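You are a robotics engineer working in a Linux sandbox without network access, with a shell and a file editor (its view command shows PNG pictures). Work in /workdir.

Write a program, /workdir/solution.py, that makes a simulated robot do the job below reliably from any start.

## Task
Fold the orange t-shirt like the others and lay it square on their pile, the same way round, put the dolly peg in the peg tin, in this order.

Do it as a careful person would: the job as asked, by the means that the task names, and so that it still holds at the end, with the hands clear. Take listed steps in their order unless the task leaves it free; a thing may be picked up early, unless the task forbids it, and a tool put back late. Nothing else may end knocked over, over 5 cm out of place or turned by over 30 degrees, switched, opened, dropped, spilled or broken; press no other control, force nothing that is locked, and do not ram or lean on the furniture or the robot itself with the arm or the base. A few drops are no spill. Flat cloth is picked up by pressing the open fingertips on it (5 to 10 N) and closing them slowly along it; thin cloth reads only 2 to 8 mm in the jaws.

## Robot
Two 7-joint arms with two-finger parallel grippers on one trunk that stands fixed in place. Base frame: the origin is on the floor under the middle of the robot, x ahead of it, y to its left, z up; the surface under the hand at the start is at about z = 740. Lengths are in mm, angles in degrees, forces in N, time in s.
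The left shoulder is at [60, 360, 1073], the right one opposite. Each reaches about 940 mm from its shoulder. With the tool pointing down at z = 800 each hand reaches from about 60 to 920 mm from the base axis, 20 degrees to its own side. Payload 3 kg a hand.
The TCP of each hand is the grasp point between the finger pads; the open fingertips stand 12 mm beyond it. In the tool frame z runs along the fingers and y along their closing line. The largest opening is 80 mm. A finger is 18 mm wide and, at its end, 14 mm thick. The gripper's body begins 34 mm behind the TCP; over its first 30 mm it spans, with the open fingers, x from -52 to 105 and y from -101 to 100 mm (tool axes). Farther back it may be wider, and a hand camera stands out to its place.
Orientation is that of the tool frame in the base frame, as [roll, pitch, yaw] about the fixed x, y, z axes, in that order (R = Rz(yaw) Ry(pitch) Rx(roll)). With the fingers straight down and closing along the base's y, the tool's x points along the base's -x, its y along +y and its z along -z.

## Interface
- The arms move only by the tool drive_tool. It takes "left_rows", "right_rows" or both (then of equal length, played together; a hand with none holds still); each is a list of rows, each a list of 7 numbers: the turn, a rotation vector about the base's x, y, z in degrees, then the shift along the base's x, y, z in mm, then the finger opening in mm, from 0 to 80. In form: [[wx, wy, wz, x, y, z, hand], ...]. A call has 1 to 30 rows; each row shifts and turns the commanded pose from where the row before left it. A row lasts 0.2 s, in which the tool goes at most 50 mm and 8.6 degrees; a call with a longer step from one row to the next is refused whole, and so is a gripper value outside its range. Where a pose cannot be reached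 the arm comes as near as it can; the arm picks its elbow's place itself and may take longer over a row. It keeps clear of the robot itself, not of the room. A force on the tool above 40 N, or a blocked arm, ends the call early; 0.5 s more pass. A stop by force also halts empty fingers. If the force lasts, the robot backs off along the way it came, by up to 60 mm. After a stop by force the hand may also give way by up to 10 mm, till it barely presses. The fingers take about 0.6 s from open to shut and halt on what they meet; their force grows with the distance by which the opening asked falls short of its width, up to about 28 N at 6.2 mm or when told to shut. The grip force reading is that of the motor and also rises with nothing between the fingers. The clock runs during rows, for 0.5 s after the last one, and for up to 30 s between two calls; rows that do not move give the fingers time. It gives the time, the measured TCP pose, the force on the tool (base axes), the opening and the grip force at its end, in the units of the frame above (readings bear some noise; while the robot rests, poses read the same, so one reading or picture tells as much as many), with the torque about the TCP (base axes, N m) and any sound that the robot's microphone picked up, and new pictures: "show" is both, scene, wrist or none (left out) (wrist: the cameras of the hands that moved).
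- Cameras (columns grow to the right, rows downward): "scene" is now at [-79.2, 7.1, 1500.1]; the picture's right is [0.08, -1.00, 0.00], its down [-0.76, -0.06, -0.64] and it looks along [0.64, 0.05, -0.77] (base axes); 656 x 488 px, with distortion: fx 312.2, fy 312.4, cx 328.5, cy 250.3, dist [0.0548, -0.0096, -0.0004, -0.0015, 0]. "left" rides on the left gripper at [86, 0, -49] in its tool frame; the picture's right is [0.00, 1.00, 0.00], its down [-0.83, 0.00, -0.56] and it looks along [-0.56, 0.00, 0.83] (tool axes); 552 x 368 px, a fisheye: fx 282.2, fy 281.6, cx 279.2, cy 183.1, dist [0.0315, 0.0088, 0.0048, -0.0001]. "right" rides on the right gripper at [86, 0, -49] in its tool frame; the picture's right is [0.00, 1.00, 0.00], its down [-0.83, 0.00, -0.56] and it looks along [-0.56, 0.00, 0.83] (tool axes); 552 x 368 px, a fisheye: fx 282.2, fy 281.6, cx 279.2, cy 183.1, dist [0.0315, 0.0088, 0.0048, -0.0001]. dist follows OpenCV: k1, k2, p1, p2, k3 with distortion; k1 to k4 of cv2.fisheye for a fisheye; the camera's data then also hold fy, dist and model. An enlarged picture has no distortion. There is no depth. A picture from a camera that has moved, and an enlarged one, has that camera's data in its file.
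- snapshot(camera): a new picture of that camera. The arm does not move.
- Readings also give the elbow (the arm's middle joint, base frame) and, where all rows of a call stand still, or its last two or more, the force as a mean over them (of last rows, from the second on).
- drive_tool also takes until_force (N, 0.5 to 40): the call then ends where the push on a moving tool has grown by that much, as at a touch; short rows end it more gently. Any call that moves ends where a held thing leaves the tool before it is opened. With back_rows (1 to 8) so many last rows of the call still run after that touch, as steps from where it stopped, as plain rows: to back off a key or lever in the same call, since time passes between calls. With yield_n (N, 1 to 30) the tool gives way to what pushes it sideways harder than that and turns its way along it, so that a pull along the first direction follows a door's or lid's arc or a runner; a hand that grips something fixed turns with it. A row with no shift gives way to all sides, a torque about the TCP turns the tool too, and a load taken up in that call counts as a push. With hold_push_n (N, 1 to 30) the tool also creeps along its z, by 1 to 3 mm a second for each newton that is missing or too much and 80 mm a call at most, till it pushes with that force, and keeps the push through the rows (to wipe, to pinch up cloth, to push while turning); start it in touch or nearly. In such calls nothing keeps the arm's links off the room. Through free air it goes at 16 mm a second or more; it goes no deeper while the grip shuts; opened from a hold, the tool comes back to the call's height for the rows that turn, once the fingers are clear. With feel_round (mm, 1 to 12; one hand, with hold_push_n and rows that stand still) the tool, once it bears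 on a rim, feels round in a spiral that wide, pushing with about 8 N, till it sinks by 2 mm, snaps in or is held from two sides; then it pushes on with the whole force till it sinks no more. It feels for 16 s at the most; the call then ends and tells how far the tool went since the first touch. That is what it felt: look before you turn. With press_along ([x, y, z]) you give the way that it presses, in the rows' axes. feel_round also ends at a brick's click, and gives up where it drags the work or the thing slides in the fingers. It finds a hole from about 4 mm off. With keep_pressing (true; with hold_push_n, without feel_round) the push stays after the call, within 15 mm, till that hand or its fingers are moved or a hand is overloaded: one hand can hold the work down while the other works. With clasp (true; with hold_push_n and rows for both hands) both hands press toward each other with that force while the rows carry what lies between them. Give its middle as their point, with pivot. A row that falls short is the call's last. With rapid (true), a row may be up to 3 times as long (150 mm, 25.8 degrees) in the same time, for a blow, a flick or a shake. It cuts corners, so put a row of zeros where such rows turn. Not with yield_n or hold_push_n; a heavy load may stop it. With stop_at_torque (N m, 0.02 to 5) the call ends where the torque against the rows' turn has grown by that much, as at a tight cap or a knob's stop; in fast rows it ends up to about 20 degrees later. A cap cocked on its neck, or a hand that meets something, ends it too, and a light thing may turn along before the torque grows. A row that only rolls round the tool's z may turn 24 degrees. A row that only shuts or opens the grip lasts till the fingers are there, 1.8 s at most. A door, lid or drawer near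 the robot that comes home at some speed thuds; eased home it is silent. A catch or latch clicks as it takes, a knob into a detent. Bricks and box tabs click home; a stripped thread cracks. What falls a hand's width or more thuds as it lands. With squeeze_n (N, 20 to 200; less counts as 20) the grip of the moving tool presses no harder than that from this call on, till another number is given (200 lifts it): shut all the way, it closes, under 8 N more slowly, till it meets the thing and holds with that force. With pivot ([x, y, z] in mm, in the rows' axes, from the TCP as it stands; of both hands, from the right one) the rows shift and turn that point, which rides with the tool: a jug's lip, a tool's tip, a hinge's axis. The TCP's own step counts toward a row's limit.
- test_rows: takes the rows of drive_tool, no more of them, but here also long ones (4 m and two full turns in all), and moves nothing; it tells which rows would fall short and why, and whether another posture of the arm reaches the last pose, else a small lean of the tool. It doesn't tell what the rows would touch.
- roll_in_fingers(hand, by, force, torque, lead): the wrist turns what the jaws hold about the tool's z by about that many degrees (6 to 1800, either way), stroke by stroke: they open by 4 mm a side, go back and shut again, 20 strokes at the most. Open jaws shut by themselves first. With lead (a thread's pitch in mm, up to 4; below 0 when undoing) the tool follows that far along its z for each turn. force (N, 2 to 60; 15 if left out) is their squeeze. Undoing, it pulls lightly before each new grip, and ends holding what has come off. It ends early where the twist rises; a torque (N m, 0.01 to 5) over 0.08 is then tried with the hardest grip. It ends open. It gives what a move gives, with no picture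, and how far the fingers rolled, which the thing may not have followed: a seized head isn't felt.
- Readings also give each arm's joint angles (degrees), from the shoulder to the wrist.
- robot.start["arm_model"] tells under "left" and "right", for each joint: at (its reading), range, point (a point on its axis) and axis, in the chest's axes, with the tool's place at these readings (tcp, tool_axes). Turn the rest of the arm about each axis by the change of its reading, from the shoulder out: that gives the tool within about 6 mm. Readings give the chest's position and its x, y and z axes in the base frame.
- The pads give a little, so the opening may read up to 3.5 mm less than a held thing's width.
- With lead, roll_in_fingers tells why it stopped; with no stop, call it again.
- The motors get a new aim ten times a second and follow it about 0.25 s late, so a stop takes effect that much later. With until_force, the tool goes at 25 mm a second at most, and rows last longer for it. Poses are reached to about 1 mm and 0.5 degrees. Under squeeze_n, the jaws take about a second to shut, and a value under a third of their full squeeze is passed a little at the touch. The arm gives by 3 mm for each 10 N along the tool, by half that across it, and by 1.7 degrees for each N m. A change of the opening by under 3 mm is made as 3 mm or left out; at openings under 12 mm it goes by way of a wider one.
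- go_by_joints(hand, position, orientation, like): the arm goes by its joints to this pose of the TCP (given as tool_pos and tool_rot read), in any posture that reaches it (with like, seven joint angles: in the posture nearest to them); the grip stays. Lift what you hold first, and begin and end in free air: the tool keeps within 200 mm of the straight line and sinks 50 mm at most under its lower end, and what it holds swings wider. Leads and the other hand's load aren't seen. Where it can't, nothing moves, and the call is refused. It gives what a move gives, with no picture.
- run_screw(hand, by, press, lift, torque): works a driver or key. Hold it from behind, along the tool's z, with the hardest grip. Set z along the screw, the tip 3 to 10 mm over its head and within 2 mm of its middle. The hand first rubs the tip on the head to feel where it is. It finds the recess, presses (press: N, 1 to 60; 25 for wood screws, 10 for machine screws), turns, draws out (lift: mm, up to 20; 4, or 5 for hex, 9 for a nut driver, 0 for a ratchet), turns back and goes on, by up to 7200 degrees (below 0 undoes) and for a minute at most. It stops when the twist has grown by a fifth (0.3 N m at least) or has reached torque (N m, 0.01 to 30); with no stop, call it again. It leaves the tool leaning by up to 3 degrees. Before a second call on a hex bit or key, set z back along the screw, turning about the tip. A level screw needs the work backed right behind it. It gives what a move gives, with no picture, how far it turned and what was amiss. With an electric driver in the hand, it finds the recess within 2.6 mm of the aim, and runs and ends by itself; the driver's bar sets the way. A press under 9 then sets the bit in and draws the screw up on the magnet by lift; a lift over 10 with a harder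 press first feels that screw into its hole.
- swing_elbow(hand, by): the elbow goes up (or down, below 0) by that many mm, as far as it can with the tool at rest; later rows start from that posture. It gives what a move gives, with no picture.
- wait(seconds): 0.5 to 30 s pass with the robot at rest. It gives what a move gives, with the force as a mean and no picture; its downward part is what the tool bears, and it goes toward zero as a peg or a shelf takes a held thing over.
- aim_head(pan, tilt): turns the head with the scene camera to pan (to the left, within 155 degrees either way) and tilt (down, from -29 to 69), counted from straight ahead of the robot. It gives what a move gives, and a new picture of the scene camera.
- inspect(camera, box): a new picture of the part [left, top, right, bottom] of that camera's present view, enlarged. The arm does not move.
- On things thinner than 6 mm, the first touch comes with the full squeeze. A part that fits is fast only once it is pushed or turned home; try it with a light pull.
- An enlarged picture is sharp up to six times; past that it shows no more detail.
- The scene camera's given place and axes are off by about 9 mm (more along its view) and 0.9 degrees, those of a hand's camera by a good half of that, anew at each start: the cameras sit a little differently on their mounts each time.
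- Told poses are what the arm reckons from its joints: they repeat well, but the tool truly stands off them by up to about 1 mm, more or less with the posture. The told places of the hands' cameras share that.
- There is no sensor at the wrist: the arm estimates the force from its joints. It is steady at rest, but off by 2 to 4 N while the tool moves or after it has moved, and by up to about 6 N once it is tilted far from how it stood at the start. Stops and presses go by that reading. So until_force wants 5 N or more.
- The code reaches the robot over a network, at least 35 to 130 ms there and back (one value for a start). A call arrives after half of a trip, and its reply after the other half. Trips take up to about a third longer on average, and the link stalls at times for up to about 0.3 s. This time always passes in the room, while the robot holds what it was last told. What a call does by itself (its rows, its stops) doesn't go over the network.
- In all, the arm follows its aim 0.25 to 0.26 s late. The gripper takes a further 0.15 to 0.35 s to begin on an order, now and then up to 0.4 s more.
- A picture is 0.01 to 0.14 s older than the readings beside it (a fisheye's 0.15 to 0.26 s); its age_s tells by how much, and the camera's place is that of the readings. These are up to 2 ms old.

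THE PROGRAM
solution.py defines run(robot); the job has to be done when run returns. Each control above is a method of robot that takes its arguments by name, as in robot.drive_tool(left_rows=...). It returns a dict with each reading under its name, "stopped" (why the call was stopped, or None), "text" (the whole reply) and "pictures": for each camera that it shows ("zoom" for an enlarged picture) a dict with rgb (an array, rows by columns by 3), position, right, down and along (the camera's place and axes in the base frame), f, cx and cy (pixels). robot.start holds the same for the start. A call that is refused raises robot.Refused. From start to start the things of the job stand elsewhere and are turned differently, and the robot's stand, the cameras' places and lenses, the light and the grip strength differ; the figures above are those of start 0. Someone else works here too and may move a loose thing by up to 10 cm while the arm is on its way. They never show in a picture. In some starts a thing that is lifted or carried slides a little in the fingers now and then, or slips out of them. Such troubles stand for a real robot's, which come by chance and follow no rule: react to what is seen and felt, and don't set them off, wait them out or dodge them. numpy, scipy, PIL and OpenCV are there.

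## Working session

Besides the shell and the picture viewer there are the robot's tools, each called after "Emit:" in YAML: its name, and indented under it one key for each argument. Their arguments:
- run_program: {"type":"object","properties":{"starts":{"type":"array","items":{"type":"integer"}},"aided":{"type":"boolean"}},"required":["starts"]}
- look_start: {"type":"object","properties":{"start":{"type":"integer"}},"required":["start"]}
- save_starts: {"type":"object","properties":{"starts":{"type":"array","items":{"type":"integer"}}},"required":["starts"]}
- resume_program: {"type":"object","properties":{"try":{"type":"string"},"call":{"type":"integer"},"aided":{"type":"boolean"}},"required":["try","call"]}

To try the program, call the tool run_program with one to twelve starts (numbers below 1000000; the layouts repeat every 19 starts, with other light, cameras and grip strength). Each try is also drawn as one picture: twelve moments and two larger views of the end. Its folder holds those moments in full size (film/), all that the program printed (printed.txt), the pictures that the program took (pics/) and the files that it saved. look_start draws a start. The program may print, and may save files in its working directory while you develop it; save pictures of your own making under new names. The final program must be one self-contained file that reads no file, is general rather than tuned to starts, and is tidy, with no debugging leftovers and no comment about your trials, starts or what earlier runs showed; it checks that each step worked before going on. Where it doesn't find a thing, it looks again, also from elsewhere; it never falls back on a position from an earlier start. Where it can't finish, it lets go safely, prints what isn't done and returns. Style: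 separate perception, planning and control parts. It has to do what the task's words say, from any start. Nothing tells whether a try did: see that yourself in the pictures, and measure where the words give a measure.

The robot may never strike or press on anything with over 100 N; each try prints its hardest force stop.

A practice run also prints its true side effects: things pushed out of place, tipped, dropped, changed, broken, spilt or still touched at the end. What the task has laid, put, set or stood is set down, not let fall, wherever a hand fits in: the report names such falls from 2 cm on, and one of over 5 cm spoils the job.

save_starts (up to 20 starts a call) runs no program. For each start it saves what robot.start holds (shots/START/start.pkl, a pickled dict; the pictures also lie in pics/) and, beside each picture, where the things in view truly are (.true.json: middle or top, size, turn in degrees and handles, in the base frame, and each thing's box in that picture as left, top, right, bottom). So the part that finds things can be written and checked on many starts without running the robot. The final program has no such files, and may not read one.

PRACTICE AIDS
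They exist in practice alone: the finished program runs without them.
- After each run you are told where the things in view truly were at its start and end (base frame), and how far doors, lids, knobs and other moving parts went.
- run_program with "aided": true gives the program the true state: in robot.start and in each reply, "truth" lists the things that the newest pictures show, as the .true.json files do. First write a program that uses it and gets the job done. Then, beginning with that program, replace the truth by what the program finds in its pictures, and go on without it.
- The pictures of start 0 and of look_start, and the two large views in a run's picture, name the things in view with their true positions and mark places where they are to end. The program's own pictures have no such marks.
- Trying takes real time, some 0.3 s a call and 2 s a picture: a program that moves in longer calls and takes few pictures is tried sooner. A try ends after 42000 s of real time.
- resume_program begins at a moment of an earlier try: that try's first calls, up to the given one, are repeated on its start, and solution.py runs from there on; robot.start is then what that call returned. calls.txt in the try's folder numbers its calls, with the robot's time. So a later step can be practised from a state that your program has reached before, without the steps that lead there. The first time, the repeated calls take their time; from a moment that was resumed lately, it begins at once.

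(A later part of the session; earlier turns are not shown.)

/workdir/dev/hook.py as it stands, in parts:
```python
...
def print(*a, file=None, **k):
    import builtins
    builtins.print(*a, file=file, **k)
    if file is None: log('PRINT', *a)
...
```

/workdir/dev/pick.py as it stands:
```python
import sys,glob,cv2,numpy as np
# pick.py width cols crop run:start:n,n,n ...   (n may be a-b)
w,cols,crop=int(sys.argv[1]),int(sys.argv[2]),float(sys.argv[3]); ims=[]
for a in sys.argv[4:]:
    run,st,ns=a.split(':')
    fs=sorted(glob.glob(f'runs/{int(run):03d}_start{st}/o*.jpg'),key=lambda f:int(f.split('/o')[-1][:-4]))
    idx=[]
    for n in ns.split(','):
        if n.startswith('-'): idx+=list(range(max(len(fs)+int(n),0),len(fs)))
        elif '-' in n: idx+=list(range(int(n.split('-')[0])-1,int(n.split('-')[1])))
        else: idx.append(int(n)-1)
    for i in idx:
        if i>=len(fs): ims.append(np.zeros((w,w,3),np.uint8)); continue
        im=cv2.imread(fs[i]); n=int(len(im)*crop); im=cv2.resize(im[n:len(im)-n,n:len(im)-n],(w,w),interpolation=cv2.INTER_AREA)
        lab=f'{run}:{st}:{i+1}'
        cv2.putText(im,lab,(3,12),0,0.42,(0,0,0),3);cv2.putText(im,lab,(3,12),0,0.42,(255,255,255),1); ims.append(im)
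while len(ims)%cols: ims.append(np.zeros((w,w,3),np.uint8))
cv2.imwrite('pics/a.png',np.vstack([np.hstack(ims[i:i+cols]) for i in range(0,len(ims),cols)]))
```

```bash
cd /workdir && grep -n "halve\|SHORT\|PRINT\|LANE" runs/030_start205/log.txt | cut -c1-330 | head -40; echo; sed -n 1,70p runs/030_start194/log.txt | cut -c1-260
```

```text
8:  LANE [350, -230] 12.0
25:  LANE [350, -240] 12.0
42:  LANE [350, -240] 12.0
56:  LANE [350, -240] 12.0
105:t=254/1171 put_shirt_on_pile.halve.carry l[328, -192, 810, -71, -4, 11] f[-1, 1, 0] w1.8 g35 r[377, -306, 822, 108, 4, -11] f[0, 0, -1] w2.4 g35 
106:  SHORT left [-369, -121, 32, 0, -1, 3] [59, 32, 4, 121, -2, 16, -6] gap 21 ['left hand out of reach, approached as far as the arm can: row 4 (row 4: the arm would meet the other arm; short by 15.0 mm and 0.0 degrees)']
107:  SHORT right [-362, -119, 44, 0, 1, -3] [9, 0, 2, 166, 36, 20, -132] gap 21 ['left hand out of reach, approached as far as the arm can: row 4 (row 4: the arm would meet the other arm; short by 15.0 mm and 0.0 degrees)']
108:t=257/1228 halve.carry.arrive l[695, -73, 778, -72, -3, 9] f[1, 1, 1] w1.8 g35 r[739, -188, 779, 109, 3, -8] f[-1, 0, 0] w2.4 g35 
109:t=259/1257 put_shirt_on_pile.halve.release l[695, -72, 778, -72, -3, 9] f[0, 0, 0] w24.9 g0 r[740, -188, 779, 109, 3, -8] f[0, 0, -1] w25.5 g0 
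110:t=261/1274 put_shirt_on_pile.halve.release l[718, -64, 846, -72, -3, 9] f[-1, 0, 2] w24.9 g0 r[762, -180, 847, 108, 3, -8] f[0, 1, 0] w25.5 g0 

VARIANT {'over': 30, 'hem': 9, 'sleeve': 6, 'shift': 15, 'attempts': 1, 'lax': True}
t=5/7 survey.survey.travel l[396, 225, 1092, -40, 0, 0] f[0, 0, 0] w80.0 g0 r[396, -225, 1091, 40, 0, 0] f[1, -1, 0] w80.0 g0 
t=11/13 survey.survey.travel l[489, 300, 1140, 0, 24, 0] f[0, 0, 0] w80.0 g0 r[488, -299, 1140, 0, 24, 0] f[-1, 0, -1] w80.0 g0 
t=18/22 survey.survey.travel l[500, 442, 1180, -90, 0, -24] f[3, 0, -1] w80.0 g0 r[500, -441, 1180, 90, 0, 24] f[2, -2, 0] w80.0 g0 
t=23/28 survey.survey.travel l[592, 364, 1094, -130, -8, -9] f[1, 1, 0] w80.0 g0 r[592, -363, 1094, 130, -8, 9] f[0, -1, -1] w80.0 g0 
t=29/34 survey.survey.travel l[542, 285, 1240, -175, -24, -2] f[1, 1, -1] w80.0 g0 r[542, -285, 1240, 175, -24, 2] f[0, 1, 0] w80.0 g0 
MOUNTS {'left': [1.262, 1.089, -1.649, 0.484, 0.02, -0.017], 'right': [-3.904, -0.68, 2.918, 0.249, -0.417, 0.728]} {'left': [-0.271, 0.009], 'right': [-0.205, 0.007]}
  LANE [310, -450] 24.0
t=38/46 look_at_pile.look.travel r[344, -721, 1100, 135, -17, 17] f[0, 0, 1] w80.0 g0 
LOOK 1 call 19 [[396, 70, 746], [385, 47, 746], [434, -36, 745], [335, 131, 745]] [441, 99, 745] 0.25 818.0
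  SLAB [396, -738] 3.7 [215, 177] 0.908
  COLLAR [501, -729] 184 2.4
  COLLAR [284, -743] 2 3.9
t=46/53 fetch.look.travel l[454, 6, 1060, -45, 17, -17] f[0, 1, 0] w80.0 g0 
LOOK 2 call 23 [[396, 70, 746], [385, 47, 746], [434, -36, 745], [335, 131, 745]] [441, 99, 745] 0.25 818.0
t=50/65 open_up.fetch.travel l[417, 50, 797, 0, 0, 0] f[2, 1, 0] w40.0 g0 
t=51/82 put_shirt_on_pile.open_up.fetch l[417, 51, 796, 0, 0, 0] f[1, 1, 0] w10.2 g0 
t=55/144 open_up.fetch.carry l[292, -367, 1181, -58, -6, 20] f[1, 1, -1] w3.8 g14 
  SHORT left [17, 55, 1, 8, 1, -3] [61, 27, 15, 72, -8, 61, 18] gap -28 ['left hand out of reach, approached as far as the arm can: row 19 (row 19: the arm would meet the other arm; short by 13.0 mm and 2.0 degrees)']
t=56/153 fetch.carry.arrive l[292, -367, 1180, -58, -6, 20] f[0, 0, -1] w3.8 g13 
  SHORT left [17, 55, 0, 8, 1, -3] [61, 27, 15, 72, -8, 60, 18] gap -27 ['left hand out of reach, approached as far as the arm can: row 1 (row 1: the arm would meet the other arm; short by 29.0 mm and 4.0 degrees)']
t=57/161 fetch.carry.arrive l[292, -367, 1180, -58, -6, 20] f[0, 0, -1] w3.8 g13 
  SHORT left [17, 55, 0, 8, 1, -3] [61, 27, 15, 72, -8, 60, 18] gap -27 ['left hand out of reach, approached as far as the arm can: row 1 (row 1: the arm would meet the other arm; short by 29.0 mm and 4.0 degrees)']
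t=58/170 fetch.carry.arrive l[292, -367, 1180, -58, -6, 20] f[0, 0, -1] w3.8 g13 
  SHORT left [17, 55, 0, 8, 1, -3] [61, 27, 15, 72, -8, 60, 18] gap -27 ['left hand out of reach, approached as far as the arm can: row 1 (row 1: the arm would meet the other arm; short by 29.0 mm and 4.0 degrees)']
PRINT Setback: a hand does not get to its place
t=59/178 __exit__.trying.let_go l[292, -367, 1180, -58, -6, 20] f[0, 0, -1] w3.8 g14 
  SHORT left [-292, -39, 410, 0, 14, -5] [61, 27, 15, 72, -8, 60, 18] gap -27 ['left hand out of reach, approached as far as the arm can: row 1 (row 1: the arm would meet the other arm; short by 0.0 mm and 5.0 degrees)']
t=60/201 trying.let_go.release l[292, -367, 1180, -58, -6, 20] f[0, 0, 1] w49.8 g0 
t=61/212 trying.let_go.release l[296, -365, 1181, -58, -6, 20] f[0, 0, 0] w49.8 g0 
  SHORT left [-19, -8, -67, 0, 0, 0] [60, 27, 15, 72, -7, 60, 17] gap -26 ['left hand out of reach, approached as far as the arm can: row 1 (row 1: the arm would meet the other arm; short by 9.0 mm and 0.0 degrees)']
t=69/228 look.look.travel r[550, -320, 1180, 45, 17, 17] f[0, -2, 0] w80.0 g0 
LOOK 3 call 37 [[247, -331, 744], [244, -342, 731], [246, -422, 741], [275, -291, 741]] [414, -397, 742] 0.23 810.0
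  LANE [310, -450] 24.0
t=77/238 survey.survey.travel l[396, 225, 1091, -40, 0, 0] f[0, 0, -1] w79.8 g0 r[396, -224, 1090, 40, 0, 0] f[0, 0, 1] w80.0 g0 
t=82/243 survey.survey.travel l[488, 299, 1140, 0, 24, 0] f[0, 0, 0] w79.8 g0 r[488, -300, 1140, 0, 24, 0] f[-1, 0, 0] w80.0 g0 
t=90/250 survey.survey.travel l[500, 441, 1180, -90, 0, -24] f[1, 0, 0] w79.8 g0 r[500, -441, 1180, 90, 0, 24] f[0, 0, 1] w80.0 g0 
t=95/255 survey.survey.travel l[592, 363, 1094, -130, -8, -9] f[0, 1, -1] w79.8 g0 r[592, -363, 1094, 130, -8, 9] f[-1, 0, 0] w80.0 g0 
t=100/260 survey.survey.travel l[541, 285, 1241, -175, -24, -2] f[0, 0, -2] w79.8 g0 r[542, -285, 1240, 175, -24, 2] f[1, 0, 0] w80.0 g0 
MOUNTS {'left': [1.275, 1.109, -2.977, 0.419, 0.026, 0.093], 'right': [-3.742, 0.135, 4.563, 0.291, -0.389, 0.845]} {'left': [-0.271, 0.009], 'right': [-0.205, 0.007]}
t=109/267 fetch.look.travel r[311, -324, 1060, 90, 0, 24] f[1, 0, 0] w80.0 g0 
LOOK 4 call 56 [[247, -331, 744], [244, -342, 731], [246, -422, 741], [275, -291, 741]] [414, -397, 742] 0.23 810.0
t=114/279 look.fetch.travel r[304, -382, 797, 0, 22, -2] f[0, -2, 2] w40.0 g0 
t=115/298 put_shirt_on_pile.look.fetch r[303, -382, 796, 0, 22, -2] f[0, 0, 0] w3.8 g14 
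t=122/349 look.fetch.carry r[307, -494, 1180, 114, 0, 0] f[0, 0, 0] w3.8 g14 
t=126/384 look.fetch.carry r[673, -332, 794, 114, 0, 0] f[1, -1, -1] w3.8 g14 
t=127/395 look.fetch.release r[674, -332, 794, 114, 0, 0] f[0, 0, -1] w60.0 g0 
t=128/403 look.fetch.release r[695, -323, 863, 114, 0, 0] f[0, 0, -1] w60.0 g0 
t=130/404 look.travel.rise r[695, -323, 1029, 114, 0, 0] f[0, 0, 0] w80.0 g0 
t=134/406 look.look.travel r[479, -310, 1180, 120, -12, 21] f[1, 0, 0] w80.0 g0 
LOOK 5 call 67 [[542, -422, 753], [531, -427, 742], [534, -385, 744], [506, -422, 752]] [520, -231, 750] 0.26 814.0
  LANE [310, -450] 24.0
  FIT False [ 538.7 -471.2   65.8    0.6    0.7    0.  1000. ] 0.59 0.68 misfit 1.305 area 35583.0 print False
  FIT True [ 366.5 -499.6   34.2    0.8    0.7  179.3 -199.5] 0.84 0.70 misfit 0.589 area 35583.0 print False
t=141/420 pinch.pinch.travel r[560, -468, 762, 151, -1, -1] f[0, 1, 4] w40.0 g0 
t=144/449 take_tip.pinch.pinch r[568, -455, 760, 151, -1, -1] f[-3, -1, 6] w3.0 g39 
t=148/485 put_shirt_on_pile.hang_by_far_ends.carry r[465, -184, 1287, 151, 0, 0] f[0, -1, 1] w3.0 g39 
t=153/521 put_shirt_on_pile.hang_by_far_ends.carry r[576, -680, 970, 151, 0, 0] f[-1, 0, -1] w3.0 g39 
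t=159/564 hang_by_far_ends.look.travel l[516, -237, 1080, 45, 17, 17] f[0, 0, 1] w79.8 g0 
LOOK 6 call 75 [[542, -665, 955], [620, -673, 742], [472, -416, 744], [578, -447, 772]] [585, -391, 760] 0.31 967.0
PRINT Setback: no tip of the shirt could be pinched
t=164/597 __exit__.trying.let_go r[584, -327, 771, 151, 0, 0] f[-1, 1, 0] w3.0 g39 
t=165/611 trying.let_go.release r[583, -328, 770, 151, 0, 0] f[0, 0, 0] w49.9 g0 
t=167/622 trying.let_go.release r[606, -319, 821, 151, 0, 0] f[-1, 0, 0] w49.9 g0 
  SHORT right [1, 0, -17, 0, 0, 0] [-30, 29, 33, 126, -30, 32, -126] gap -22 ['right hand out of reach, approached as far as the arm can: row 3 (row 3: the arm would meet the other arm; short by 17.0 mm and 0.0 degrees)']
t=168/626 look.travel.rise r[606, -319, 821, 151, 0, 0] f[1, -1, 1] w79.8 g0 
  SHORT right [0, 0, -209, 0, 0, 0] [-30, 29, 33, 126, -30, 32, -126] gap -22 ['right hand out of reach, approached as far as the arm can: row 1 (row 1: the arm would meet the other arm; short by 42.0 mm and 0.0 degrees)']
t=177/631 look.look.travel r[458, -332, 1179, 150, -21, 12] f[0, -2, 1] w79.8 g0 
LOOK 7 call 83 [[550, -305, 746], [636, -540, 775], [468, -417, 744], [572, -433, 763]] [580, -381, 752] 0.25 796.0
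  LANE [310, -450] 24.0
```

```bash
cd /workdir && ls shots | head -50 | tr '\n' ' '; echo; for d in runs/*; do s=${d##*start}; s=${s%%_*}; l=$(grep -m1 LANE $d/log.txt 2>/dev/null); [ -n "$l" ] && echo "$((s%19)) $l"; done | sort -n | uniq | awk '{a[$1]=a[$1]" |"$3$4" "$5} END{for(k in a) print k,a[k]}' | sort -n | cut -c1-150; cat dev/mock.py; cat /tmp/q.py; cat dev/lay.py
```

```text
0 1 10 11 12 13 14 15 16 17 18 2 3 4 5 6 7 8 9 
0  |[330,-20] 0.0 |[330,-30] 0.0 |[330,-30] 3.0
1  |[280,-160] 3.0 |[300,-160] 6.0 |[310,-160] 6.0 |[340,-190] 15.0
2  |[420,-10] 0.0
3  |[340,-370] 21.0 |[350,-370] 24.0
4  |[290,-420] 18.0 |[310,-450] 24.0
5  |[340,-210] 15.0
6  |[420,-10] 0.0
7  |[390,-200] 15.0
8  |[350,-60] 9.0
9  |[290,80] -3.0 |[300,70] 0.0
10  |[420,-50] 3.0 |[430,-60] 6.0
11  |[320,80] 0.0
12  |[280,10] 0.0
13  |[290,-80] 0.0 |[300,-80] 0.0
15  |[340,-230] 12.0 |[350,-230] 12.0
16  |[290,-300] 12.0 |[330,-360] 27.0
import os,sys,glob,pickle
os.makedirs('/tmp/mock',exist_ok=True); os.chdir('/tmp/mock')
exec(''.join(open(f).read() for f in sorted(glob.glob('/workdir/src/*.py'))+['/workdir/dev/hook.py']))
def view(d):
    v=View.__new__(View); v.__dict__.update(d); return v
def table_of(d):
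    return TableMap([Sight(view(v),t,TableMap.GRID,TABLE) for v,t in pickle.load(open('/workdir/runs/'+d+'/survey.pkl','rb'))])
def sight_of(d,n,z=None):
    o=pickle.load(open('/workdir/runs/%s/o%02d.pkl'%(d,n),'rb')); p,r=o['point'],o['radius']
    s=Sight(view(o['view']),o['tint'],Grid(p-1.2*r,p+1.2*r,1.),z or o['z']); s.truth=o['truth']
    PICS.append((s,s.rgb.copy())); return s
class Mock:
    class Refused(Exception): pass
    def __init__(s):
        s.p={h:PARKING[h][:3].copy() for h in HANDS}; s.r={h:tool_axes(PARKING[h]) for h in HANDS}; s.w=dict.fromkeys(HANDS,80.); s.start=s.read()
    def read(s):
        d=dict(t=0,stopped=None,text='')
        for h in HANDS: d.update({h+'_tool_pos':s.p[h].tolist(),h+'_tool_rot':Rotation.from_matrix(s.r[h]).as_euler('xyz',degrees=True),h+'_opening':max(s.w[h],s.held),h+'_contact_force':[0,0,0],h+'_gripper_force':25,h+'_joint angles':[0]*7})
        return d
    held=2.4
    def drive_tool(s,**k):
        for h in HANDS:
            for row in k.get(h+'_rows',[]):
                assert length(row[:3])<=8.6 and length(row[3:6])<=50,row
                s.p[h]=s.p[h]+row[3:6]; s.r[h]=Rotation.from_rotvec(row[:3],degrees=True).as_matrix()@s.r[h]; s.w[h]=row[6]
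                if 'until_force' in k: break
        return s.read()
    def go_by_joints(s,hand,position,orientation,like):
        s.p[hand]=np.array(position); s.r[hand]=Rotation.from_euler('xyz',orientation,degrees=True).as_matrix(); return s.read()
SWING_LOG=1e9
class MockEyes:
    def __init__(s,d,ns): s.d,s.ns=d,list(ns)
    def look(s,*a,**k):
        if not s.ns: raise StopIteration
        return sight_of(s.d,s.ns.pop(0))
exec(open('/workdir/dev/mock.py').read())
import builtins
V['lax']=True
for s,first,fold,stack,peg in ((200,6,(7,8,9,10),(11,12,13,14,14,14,14),(15,16,17,18,19,19,19)),(195,6,(7,8,9,10),(),()),(199,6,(7,8,9,10),(),()),(206,7,(8,9,10,11),(12,13,14,14,14,18,18,18,18),(19,20,21,21,21))):
    d=f'029_start{s}'; b=Bench.__new__(Bench); b.arms=Arms(Mock()); b.table=table_of(d); b.lane=plan_lane(b.table)
    b.eyes=MockEyes(d,(1,first)+fold+stack); b.eyes.glance=b.eyes.look
    K=Stacking(b); t=time.time()
    try:
        f=Folding(b,K.pile).run(*Spreading(b).run()); builtins.print(s,f,time.time()-t)
        b.arms.robot.held=7
        if stack: K.run(f)
    except Setback as e: builtins.print(e)
    b.eyes.ns=list(peg); b.arms.robot.held=15
    if peg: PegPutting(b).run()
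import json,glob,pickle,sys
sys.argv=['x']
import os
os.chdir('/tmp'); exec(open('/workdir/dev/base.py').read()); os.chdir('/workdir')
ims=[]
for s in range(19):
    t=json.load(open(glob.glob(f'shots/{s}/pics/*scene*.true.json')[0]))['things']
    st=pickle.load(open(f'shots/{s}/start.pkl','rb'))
    pic=st['pictures']['scene']
    out=[]
    for k in ('basket','peg tin','dolly peg'):
        for x in t:
            if k in x['name']: out.append(f"{k}:{[int(v) for v in x.get('centre',x.get('top'))[:2]]},{x.get('yaw')}")
    im,X,Y=ortho(pic,(650,-100),900,z=780,res=3)
    h=cv2.cvtColor(im,cv2.COLOR_RGB2HSV)
    m=(h[...,0]>60)&(h[...,0]<90)&(h[...,1]>80)&(X<720)&(X>250)&(Y<-100)&(Y>-880)
    m=biggest(m)
    out.append(f"pile {X[m].mean():.0f},{Y[m].mean():.0f} a={m.sum()*9}")
    print(s,*out)
    im,X,Y=ortho(pic,(650,-100),900,z=742,res=4.5)
    im=im[100:300].copy()
    for y in (360,-360):
        cv2.circle(im,(int((800-y)/4.5),int((1100-60)/4.5)),int(858/4.5),(255,255,0),1)
    cv2.putText(im,str(s),(3,15),0,.6,(255,0,0),2)
    ims.append(im[...,::-1])
ims.append(ims[0]*0)
cv2.imwrite('pics/a.png',np.vstack([np.hstack(ims[i:i+4]) for i in range(0,20,4)]))
```

```bash
cd /workdir && python dev/lay.py; ls runs | awk -F_start '{print $2%19}' | sort -n | uniq -c | tr '\n' ';'; for d in runs/*; do [ -f $d/survey.pkl ] && s=${d##*start} && echo "$((${s%%_*}%19)) ${d#runs/}"; done | sort -n | awk '{a[$1]=$2} END{for(k in a) printf "%s:%s ",k,a[k]}'
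```

```text
0 basket:[461, 349],-97.0 peg tin:[719, -389],-93.0 dolly peg:[739, 318],-33.0 pile 411,-403 a=34434
1 basket:[438, 210],-81.0 peg tin:[655, -455],-111.0 dolly peg:[697, 242],25.0 pile 398,-493 a=31896
2 basket:[582, 403],-93.0 peg tin:[815, -405],-77.0 dolly peg:[740, 235],-168.0 pile 683,-691 a=5931
3 basket:[488, 73],-82.0 peg tin:[745, -639],-110.0 dolly peg:[774, 2],-132.0 pile 404,-712 a=32418
4 basket:[411, 41],-91.0 peg tin:[698, -649],-93.0 peg tin:[698, -649],-93.0 dolly peg:[650, -79],-1.0 pile 375,-722 a=21465
5 basket:[407, 195],-99.0 peg tin:[629, -454],-100.0 peg tin:[629, -454],-100.0 dolly peg:[602, 137],-119.0 pile 395,-569 a=29061
6 basket:[553, 399],-85.0 peg tin:[856, -358],-79.0 dolly peg:[760, 419],105.0 pile 517,-384 a=27027
7 basket:[531, 204],-82.0 peg tin:[763, -512],-63.0 dolly peg:[803, 255],-41.0 pile 468,-535 a=33084
8 basket:[488, 330],-63.0 peg tin:[770, -360],-61.0 dolly peg:[754, 283],-119.0 pile 433,-360 a=28035
9 basket:[494, 472],-61.0 peg tin:[659, -276],-54.0 peg tin:[659, -276],-54.0 dolly peg:[718, 358],101.0 pile 387,-299 a=36468
10 basket:[555, 341],-84.0 peg tin:[864, -400],-108.0 dolly peg:[760, 307],47.0 pile 490,-409 a=12456
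11 basket:[540, 461],-104.0 peg tin:[744, -221],-90.0 peg tin:[744, -221],-90.0 dolly peg:[762, 455],-142.0 pile 440,-299 a=35658
12 basket:[460, 433],-72.0 peg tin:[672, -351],-73.0 dolly peg:[714, 369],-75.0 pile 420,-368 a=32463
13 basket:[408, 301],-85.0 peg tin:[681, -466],-74.0 dolly peg:[608, 197],19.0 pile 384,-447 a=29268
14 basket:[500, 403],-86.0 peg tin:[705, -448],-105.0 dolly peg:[734, 360],-137.0 pile 436,-402 a=34047
15 basket:[529, 164],-89.0 peg tin:[693, -548],-60.0 dolly peg:[736, 169],68.0 pile 436,-630 a=32238
16 basket:[434, 104],-118.0 peg tin:[653, -534],-114.0 dolly peg:[722, 54],-114.0 pile 368,-670 a=33336
17 basket:[403, 433],-94.0 peg tin:[669, -223],-60.0 peg tin:[669, -223],-60.0 dolly peg:[681, 451],-121.0 pile 376,-286 a=34002
18 basket:[511, 325],-87.0 peg tin:[784, -487],-111.0 dolly peg:[700, 282],-138.0 pile 475,-446 a=28737
     23 0;      5 1;      3 2;      6 3;      5 4;      2 5;      2 6;      1 7;      2 8;      7 9;      6 10;      2 11;      1 12;      4 13;      5 15;      6 16;      2 17;0:029_start190 1:030_start191 2:030_start192 3:029_start193 4:030_start194 5:030_start195 6:025_start6 7:030_start197 8:020_start8 9:029_start199 10:029_start200 11:030_start201 12:030_start202 13:026_start13 15:030_start205 16:029_start206 
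```

View /workdir/pics/a.png

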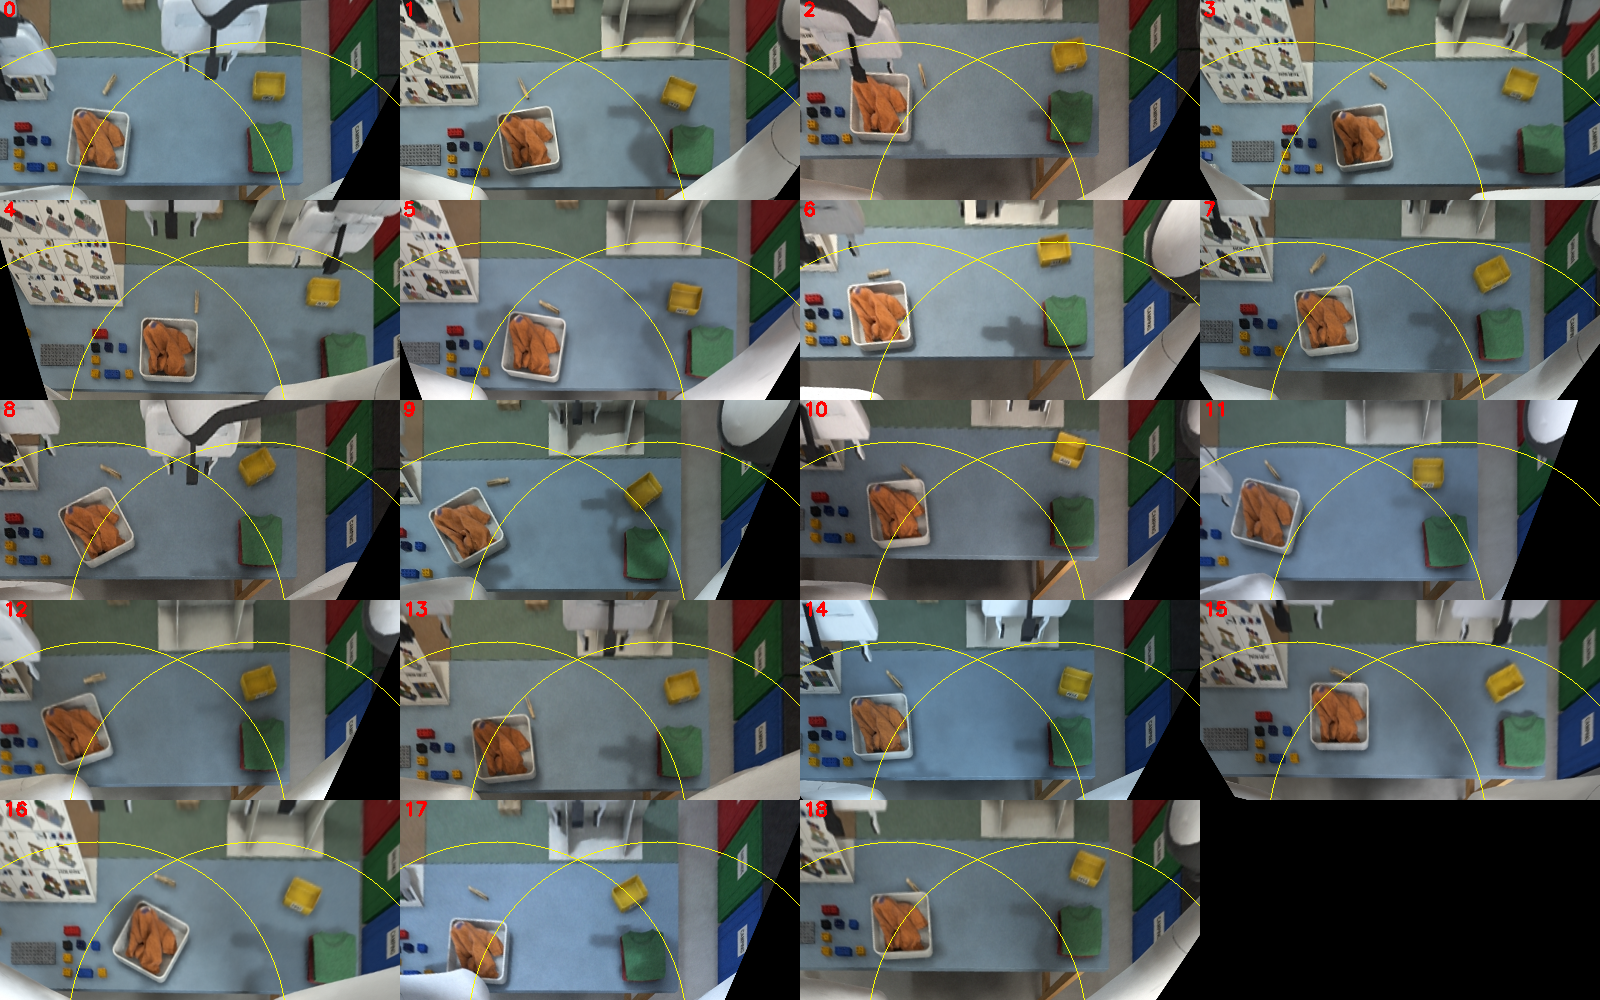

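```bash
cd /workdir && grep -h -A2 "pinch.pinch .* w\(7\.[5-9]\|8\.[0-4]\|1[0-9]\.\)" runs/02[6-9]_*/log.txt runs/030_*/log.txt | grep -v draw_up | cut -c1-220 | head -50; grep -h "pinch.pinch " runs/02[6-9]_*/log.txt runs/030_*/log.txt | wc -l
```

```text
t=105/364 take_edges.pinch.pinch l[531, -43, 754, -46, -1, -1] f[0, 0, 8] w8.4 g5 r[682, -207, 754, 133, -1, -1] f[-4, -2, 7] w2.9 g28 
t=108/387 lay_toward.stretch.carry l[574, 88, 1217, -86, 0, 0] f[1, 0, 1] w2.5 g21 r[585, -121, 1217, 94, 0, -1] f[1, 0, 0] w2.7 g28 
t=111/398 lay_toward.stretch.carry l[573, 114, 1218, -86, 0, 0] f[0, -3, 1] w2.5 g21 r[586, -148, 1218, 94, 0, 0] f[-1, 4, 0] w2.9 g28 stopped in row 7 (left hand): the force on the tool changed by as much as was asked; 
--
t=598/2078 pinch_both.pinch.pinch l[627, -32, 755, -33, -1, -1] f[1, 0, 6] w4.3 g8 r[823, -166, 757, 146, -6, 2] f[-2, -3, 6] w7.9 g4 
t=601/2106 lay_toward.stretch.carry l[666, 79, 1215, -83, 0, 0] f[1, -1, -3] w4.3 g8 r[689, -144, 1215, 97, 0, 0] f[-1, 0, -1] w5.0 g36 
t=603/2120 lay_toward.stretch.carry l[663, 106, 1216, -83, 0, 0] f[1, -4, 0] w4.1 g9 r[692, -170, 1216, 97, 0, 0] f[0, 3, -3] w5.0 g36 stopped in row 6 (left hand): the force on the tool changed by as much as was asked; 
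--
--
t=140/579 pinch_both.pinch.pinch l[605, -41, 754, -53, -1, -1] f[-2, -2, 7] w8.0 g3 r[741, -217, 755, 127, -1, -1] f[0, 0, 6] w3.0 g20 
t=141/593 lay.stretch.carry l[622, -4, 868, -62, -1, -1] f[-1, -1, 0] w0.0 g18 r[721, -190, 868, 117, -1, -1] f[1, 0, -2] w2.8 g19 stopped in row 4 (left hand): the held thing left the tool; the commanded pose is now the
PRINT Setback: stopped in row 4 (left hand): the held thing left the tool; the commanded pose is now the measured one
--
t=225/958 pinch_both.pinch.pinch l[609, -26, 754, -50, -1, -1] f[-3, -2, 6] w3.0 g23 r[753, -196, 755, 130, -2, -1] f[0, -2, 7] w8.0 g4 
t=229/1020 lay.stretch.carry l[669, 96, 1216, -91, 0, 0] f[0, -1, -1] w3.0 g23 r[668, -114, 1215, 89, 0, 0] f[2, -1, -2] w2.5 g18 
t=231/1039 lay.stretch.carry l[669, 114, 1217, -91, 0, 0] f[1, -1, -1] w3.0 g23 r[668, -132, 1216, 89, 0, 0] f[2, 2, -3] w2.5 g18 stopped in row 5 (right hand): the force on the tool changed by as much as was asked; the 
--
t=261/1181 pinch_both.pinch.pinch l[471, 104, 754, -89, -2, 0] f[0, -1, 5] w3.0 g24 r[468, -119, 754, 90, -2, 0] f[-1, 0, 8] w7.8 g2 
t=264/1216 lay.stretch.carry l[460, 94, 1217, -89, 0, 0] f[0, 0, 0] w3.0 g23 r[459, -115, 1217, 91, 0, 0] f[1, -1, -3] w2.5 g20 
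t=266/1235 lay.stretch.carry l[459, 118, 1217, -89, 0, 0] f[-1, -5, 1] w3.0 g23 r[459, -139, 1218, 91, 0, 0] f[2, 3, -2] w2.5 g19 stopped in row 6 (left hand): the force on the tool changed by as much as was asked; the c
--
--
--
--
t=204/843 turn_over.pinch.pinch l[421, 218, 757, 3, 0, 1] f[1, 2, 7] w7.5 g4 
t=206/865 fold_sides.turn_over.carry l[424, 130, 775, 3, 1, -9] f[1, 0, -2] w4.1 g41 
t=208/875 fold_sides.turn_over.release l[424, 130, 775, 3, 1, -10] f[0, 0, -2] w25.2 g0 
--
267
```

```bash
cd /workdir && python dev/pick.py 300 6 0.1 30:192:3-26
```

```text
(no output)
```

View /workdir/pics/a.png

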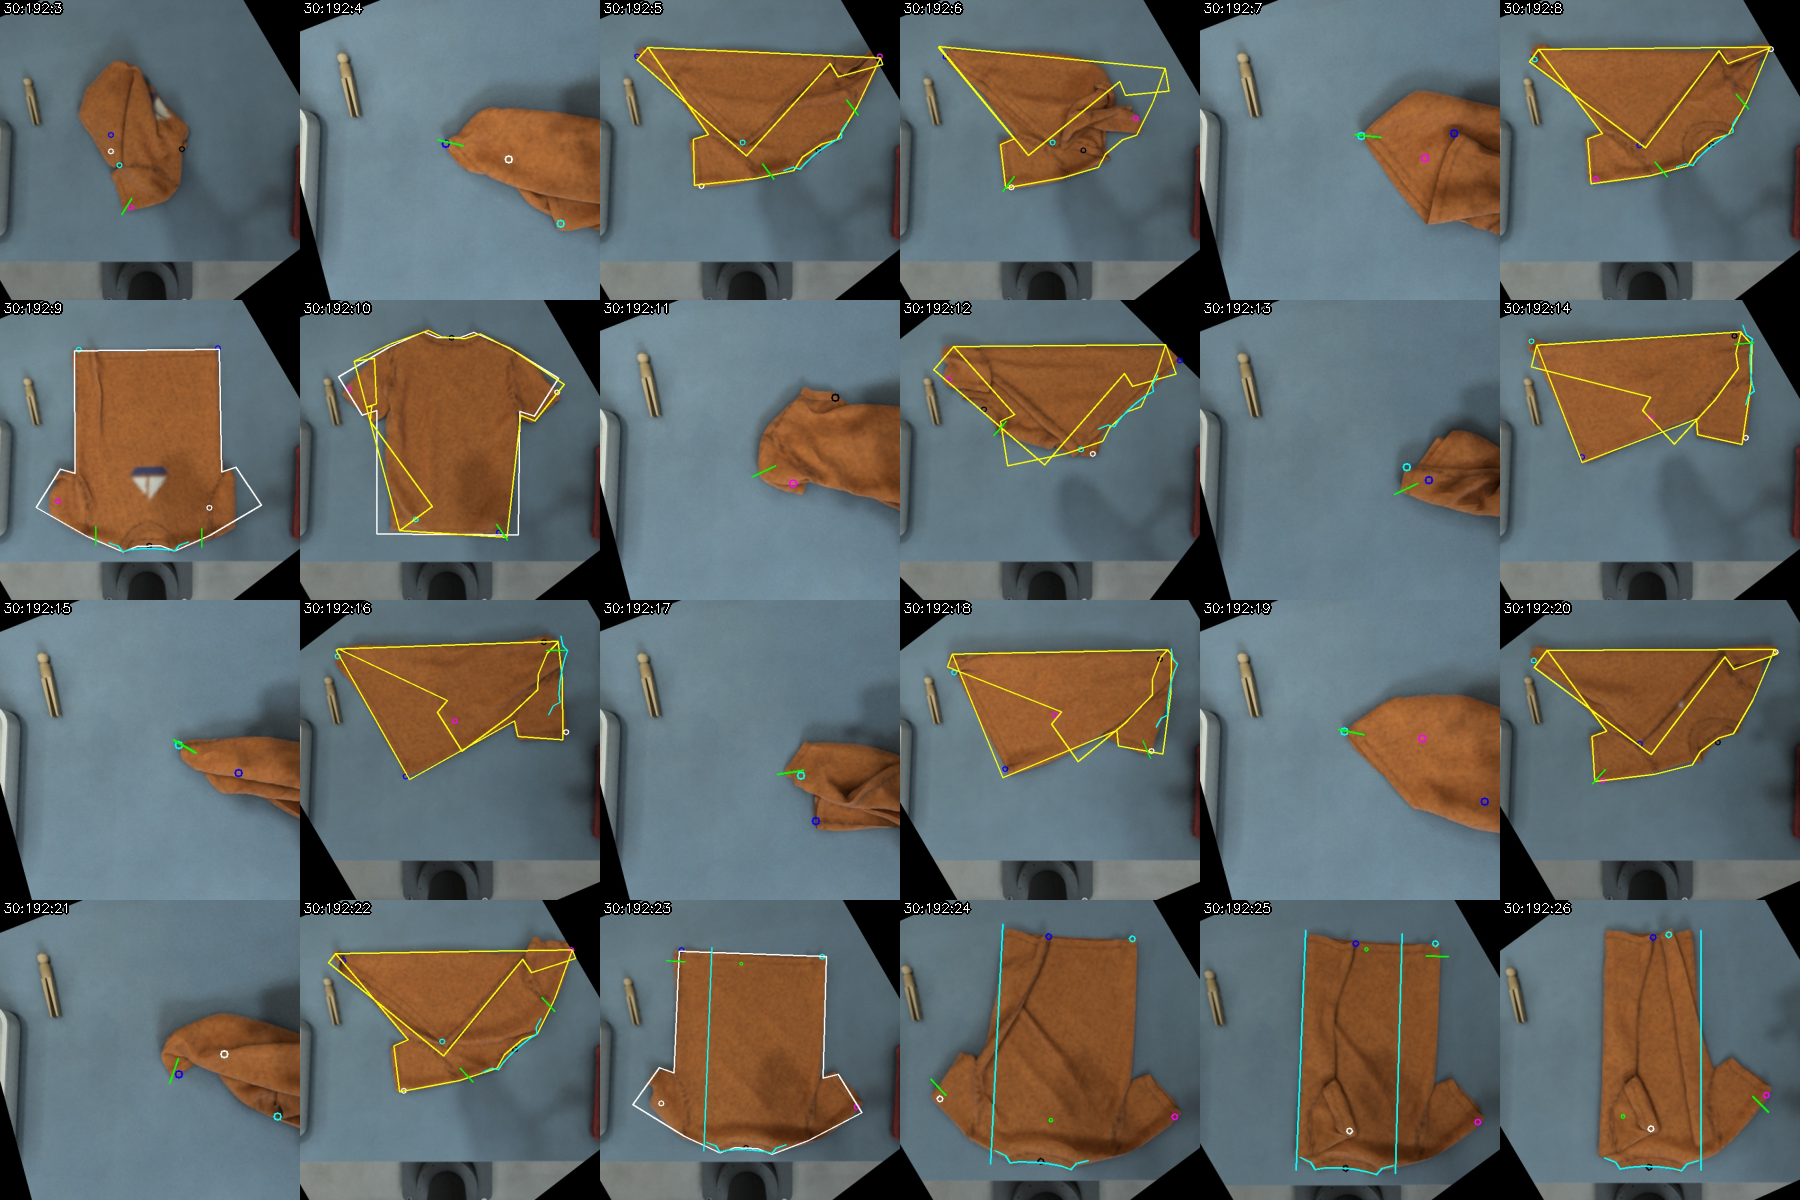

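```bash
cd /workdir && python dev/key.py 030 260 191 192 195 197 201 202; ls runs/030_start201; grep -A40 "^STRIP" runs/030_start201/log.txt | cut -c1-200; python -c "
import pickle
o=pickle.load(open('runs/030_start201/o15.pkl','rb'))
for t in o['truth']: print(t)
"
```

```text
calls.txt
film
film.png
log.txt
map.png
o01.jpg
o01.pkl
o02.jpg
o02.pkl
o03.jpg
o03.pkl
o04.jpg
o04.pkl
o05.jpg
o05.pkl
o06.jpg
o06.pkl
o07.jpg
o07.pkl
o08.jpg
o08.pkl
o09.jpg
o09.pkl
o10.jpg
o10.pkl
o11.jpg
o11.pkl
o12.jpg
o12.pkl
o13.jpg
o13.pkl
o14.jpg
o14.pkl
o15.jpg
o15.pkl
o16.jpg
o16.pkl
o17.jpg
o17.pkl
o18.jpg
o18.pkl
o19.jpg
o19.pkl
o20.jpg
o20.pkl
o21.jpg
o21.pkl
o22.jpg
o22.pkl
o23.jpg
o23.pkl
o24.jpg
o24.pkl
o25.jpg
o25.pkl
pics
printed.txt
solution.py
survey.pkl
STRIP
t=275/1163 pinch.pinch.travel l[330, 130, 762, -81, -4, -1] f[-1, 1, 0] w40.5 g0 r[345, 14, 761, 99, -3, -7] f[-2, 1, 0] w40.1 g0 
t=278/1208 pinch_both.pinch.pinch l[347, 133, 756, -82, -4, -1] f[-3, -1, 5] w2.7 g41 r[361, 17, 756, 98, -3, -6] f[-1, 3, 7] w3.1 g33 
t=284/1295 put_shirt_on_pile.halve.carry l[700, 178, 774, -82, -1, 15] f[0, 1, -1] w2.7 g42 r[714, 61, 775, 99, 2, -15] f[-2, 2, 2] w3.1 g33 
t=285/1313 put_shirt_on_pile.halve.release l[700, 178, 774, -82, -1, 15] f[0, 1, -1] w24.8 g0 r[714, 60, 776, 99, 2, -15] f[-1, 3, 2] w25.2 g0 
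t=286/1329 put_shirt_on_pile.halve.release l[724, 182, 841, -82, -1, 15] f[0, 0, -2] w24.8 g0 r[737, 64, 842, 98, 2, -15] f[2, 2, 0] w25.2 g0 
t=288/1335 look.travel.rise l[721, 202, 1031, -82, -1, 15] f[2, 0, -2] w24.8 g0 r[740, 44, 1032, 99, 0, -16] f[0, 3, -1] w79.9 g0 
t=294/1340 look_at_shirt.look.travel r[640, 154, 1101, 150, -21, 12] f[0, 1, -2] w79.9 g0 
LOOK 11 call 131 [[687, 126, 755], [692, 101, 755], [585, 112, 747], [566, 139, 757]] [702, 122, 765] 0.25 788.0
  SLAB [617, 111] 5.3 [222, 180] 0.879
  COLLAR [721, 125] 193 4.8
  COLLAR [721, 125] 193 4.8
  FOLD [222, 180] full 0.879 bulge 4 collar 4.8 y4 creased 0.018 off [216, 389] -0.8 edge 392 []
t=299/1344 look_at_pile.look.travel r[393, -270, 1100, 150, -21, 12] f[0, 2, 0] w79.9 g0 
LOOK 12 call 134 [[687, 126, 755], [692, 101, 755], [585, 112, 747], [566, 139, 757]] [702, 122, 765] 0.25 788.0
  SLAB [444, -299] 6.1 [217, 179] 0.907
  COLLAR [550, -287] 186 2.4
  COLLAR [332, -309] 4 3.9
t=305/1359 align.slide.travel r[605, 110, 767, 95, 0, 0] f[0, 2, 2] w79.9 g0 
t=307/1401 f.align.slide r[606, 110, 759, 95, 0, 0] f[-1, 0, 8] w79.9 g0 
t=311/1467 f.align.slide r[404, -22, 759, 96, 0, 0] f[1, 4, 8] w79.9 g0 
t=313/1486 look.travel.rise r[403, -22, 1026, 96, 0, 0] f[-2, 1, 0] w79.9 g0 
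t=316/1488 look_at_shirt.look.travel r[415, 37, 1100, 90, 0, 24] f[-2, 0, 0] w79.9 g0 
LOOK 13 call 142 [[486, -3, 753], [492, -33, 755], [385, -19, 746], [368, 11, 754]] [529, 2, 745] 0.26 787.0
  SLAB [421, -18] 5.6 [230, 181] 0.876
  COLLAR [527, 3] 194 5.2
  COLLAR [527, 3] 194 5.2
  FOLD [230, 181] full 0.876 bulge 4 collar 5.2 y10 creased 0.028 off [7, 282] -0.5 edge 284 []
t=320/1497 pinch.pinch.travel r[415, -95, 764, 6, 1, -7] f[0, 3, 1] w59.8 g0 
t=323/1544 draw_up.pinch.pinch r[413, -68, 761, 6, 0, -7] f[0, 0, 6] w7.5 g11 
t=327/1612 f.draw_up.carry r[436, -363, 811, 6, 0, 0] f[0, 1, 1] w7.1 g10 
t=329/1637 f.draw_up.release r[436, -362, 810, 6, 0, 0] f[1, 1, 1] w40.5 g0 
t=330/1654 f.draw_up.release r[439, -386, 879, 6, 0, 0] f[-2, 3, 2] w40.5 g0 
t=332/1658 look.travel.rise r[439, -386, 1030, 6, 0, 0] f[0, 0, -1] w79.9 g0 
t=335/1660 look_at_shirt.look.travel r[503, -299, 1101, 0, 24, 0] f[0, 2, 2] w79.9 g0 
LOOK 14 call 152 [[506, -276, 791], [512, -319, 794], [408, -299, 790], [390, -267, 794]] [551, -290, 783] 0.26 830.0
  SLAB [442, -296] 3.6 [232, 189] 0.844
  COLLAR [551, -283] 192 3.3
  COLLAR [551, -283] 192 3.3
  FOLD [232, 189] full 0.844 bulge 13 collar 3.3 y6 creased 0.045 off [-2, 3] -2.5 edge 14 []
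STACKED
{'name': 'orange t-shirt', 'centre': [426.0, -298.0, 797.0], 'corners': [[325.0, -221.0, 810.0], [355.0, -391.0, 793.0], [546.0, -365.0, 792.0], [512.0, -201.0, 793.0]], 'top_z': 830.0, 'own_corners': [[506.0, -276.0, 791.0], [512.0, -319.0, 794.0], [408.0, -299.0, 790.0], [390.0, -267.0, 794.0]], 'lies_open': 0.26, 'neck': [551.0, -290.0, 783.0]}
{'name': 'dolly peg', 'centre': [762.0, 455.0, 748.0], 'size': [100.0, 16.0, 16.0], 'yaw': -142.0, 'tilt': 0, 'foot_top_z': [740.0, 756.0]}
{'name': 'peg tin', 'top': [744.0, -221.0, 744.0], 'size': [124.0, 94.0], 'yaw': -90.0}
{'name': 'peg tin', 'centre': [744.0, -221.0, 755.0], 'size': [130.0, 100.0, 30.0], 'yaw': -90.0, 'tilt': 0, 'foot_top_z': [740.0, 770.0]}
{'name': 'yellow two-by-two brick', 'centre': [366.0, 669.0, 752.0], 'size': [32.0, 32.0, 23.0], 'yaw': 94.0, 'tilt': 0, 'foot_top_z': [740.0, 763.0]}
{'name': 'blue two-by-four brick', 'centre': [364.0, 746.0, 752.0], 'size': [64.0, 32.0, 23.0], 'yaw': -91.0, 'tilt': 0, 'foot_top_z': [740.0, 763.0]}
{'name': 'leaflet', 'centre': [986.0, -75.0, 873.0], 'size': [420.0, 193.0, 265.0], 'yaw': 90.0, 'tilt': 0, 'foot_top_z': [740.0, 1005.0]}
{'name': 'blue two-by-two brick', 'centre': [483.0, 701.0, 752.0], 'size': [32.0, 32.0, 23.0], 'yaw': 87.0, 'tilt': 0, 'foot_top_z': [740.0, 763.0]}
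{'name': 'yellow two-by-two brick', 'centre': [364.0, 820.0, 752.0], 'size': [32.0, 32.0, 23.0], 'yaw': 86.0, 'tilt': 0, 'foot_top_z': [740.0, 763.0]}
{'name': 'clear blue two-by-two brick', 'centre': [486.0, 764.0, 752.0], 'size': [32.0, 32.0, 23.0], 'yaw': -94.0, 'tilt': 0, 'foot_top_z': [740.0, 763.0]}
{'name': 'yellow two-by-two brick', 'centre': [426.0, 821.0, 752.0], 'size': [32.0, 32.0, 23.0], 'yaw': -92.0, 'tilt': 0, 'foot_top_z': [740.0, 763.0]}
{'name': 'shallow laundry basket', 'centre': [540.0, 461.0, 765.0], 'size': [235.0, 245.0, 50.0], 'yaw': -104.0, 'tilt': 0, 'foot_top_z': [740.0, 790.0]}
{'name': 'black two-by-two brick', 'centre': [482.0, 823.0, 752.0], 'size': [32.0, 32.0, 23.0], 'yaw': 94.0, 'tilt': 0, 'foot_top_z': [740.0, 763.0]}
{'name': 'folded green t-shirt', 'centre': [451.0, -313.0, 771.0], 'size': [189.0, 229.0, 21.0], 'yaw': -80.0, 'tilt': 0, 'foot_top_z': [761.0, 782.0]}
{'name': 'folded red t-shirt', 'centre': [460.0, -293.0, 750.0], 'size': [189.0, 229.0, 21.0], 'yaw': -87.0, 'tilt': 0, 'foot_top_z': [738.0, 762.0]}
{'name': 'red two-by-four brick', 'centre': [546.0, 804.0, 752.0], 'size': [64.0, 32.0, 23.0], 'yaw': 91.0, 'tilt': 0, 'foot_top_z': [740.0, 763.0]}
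```

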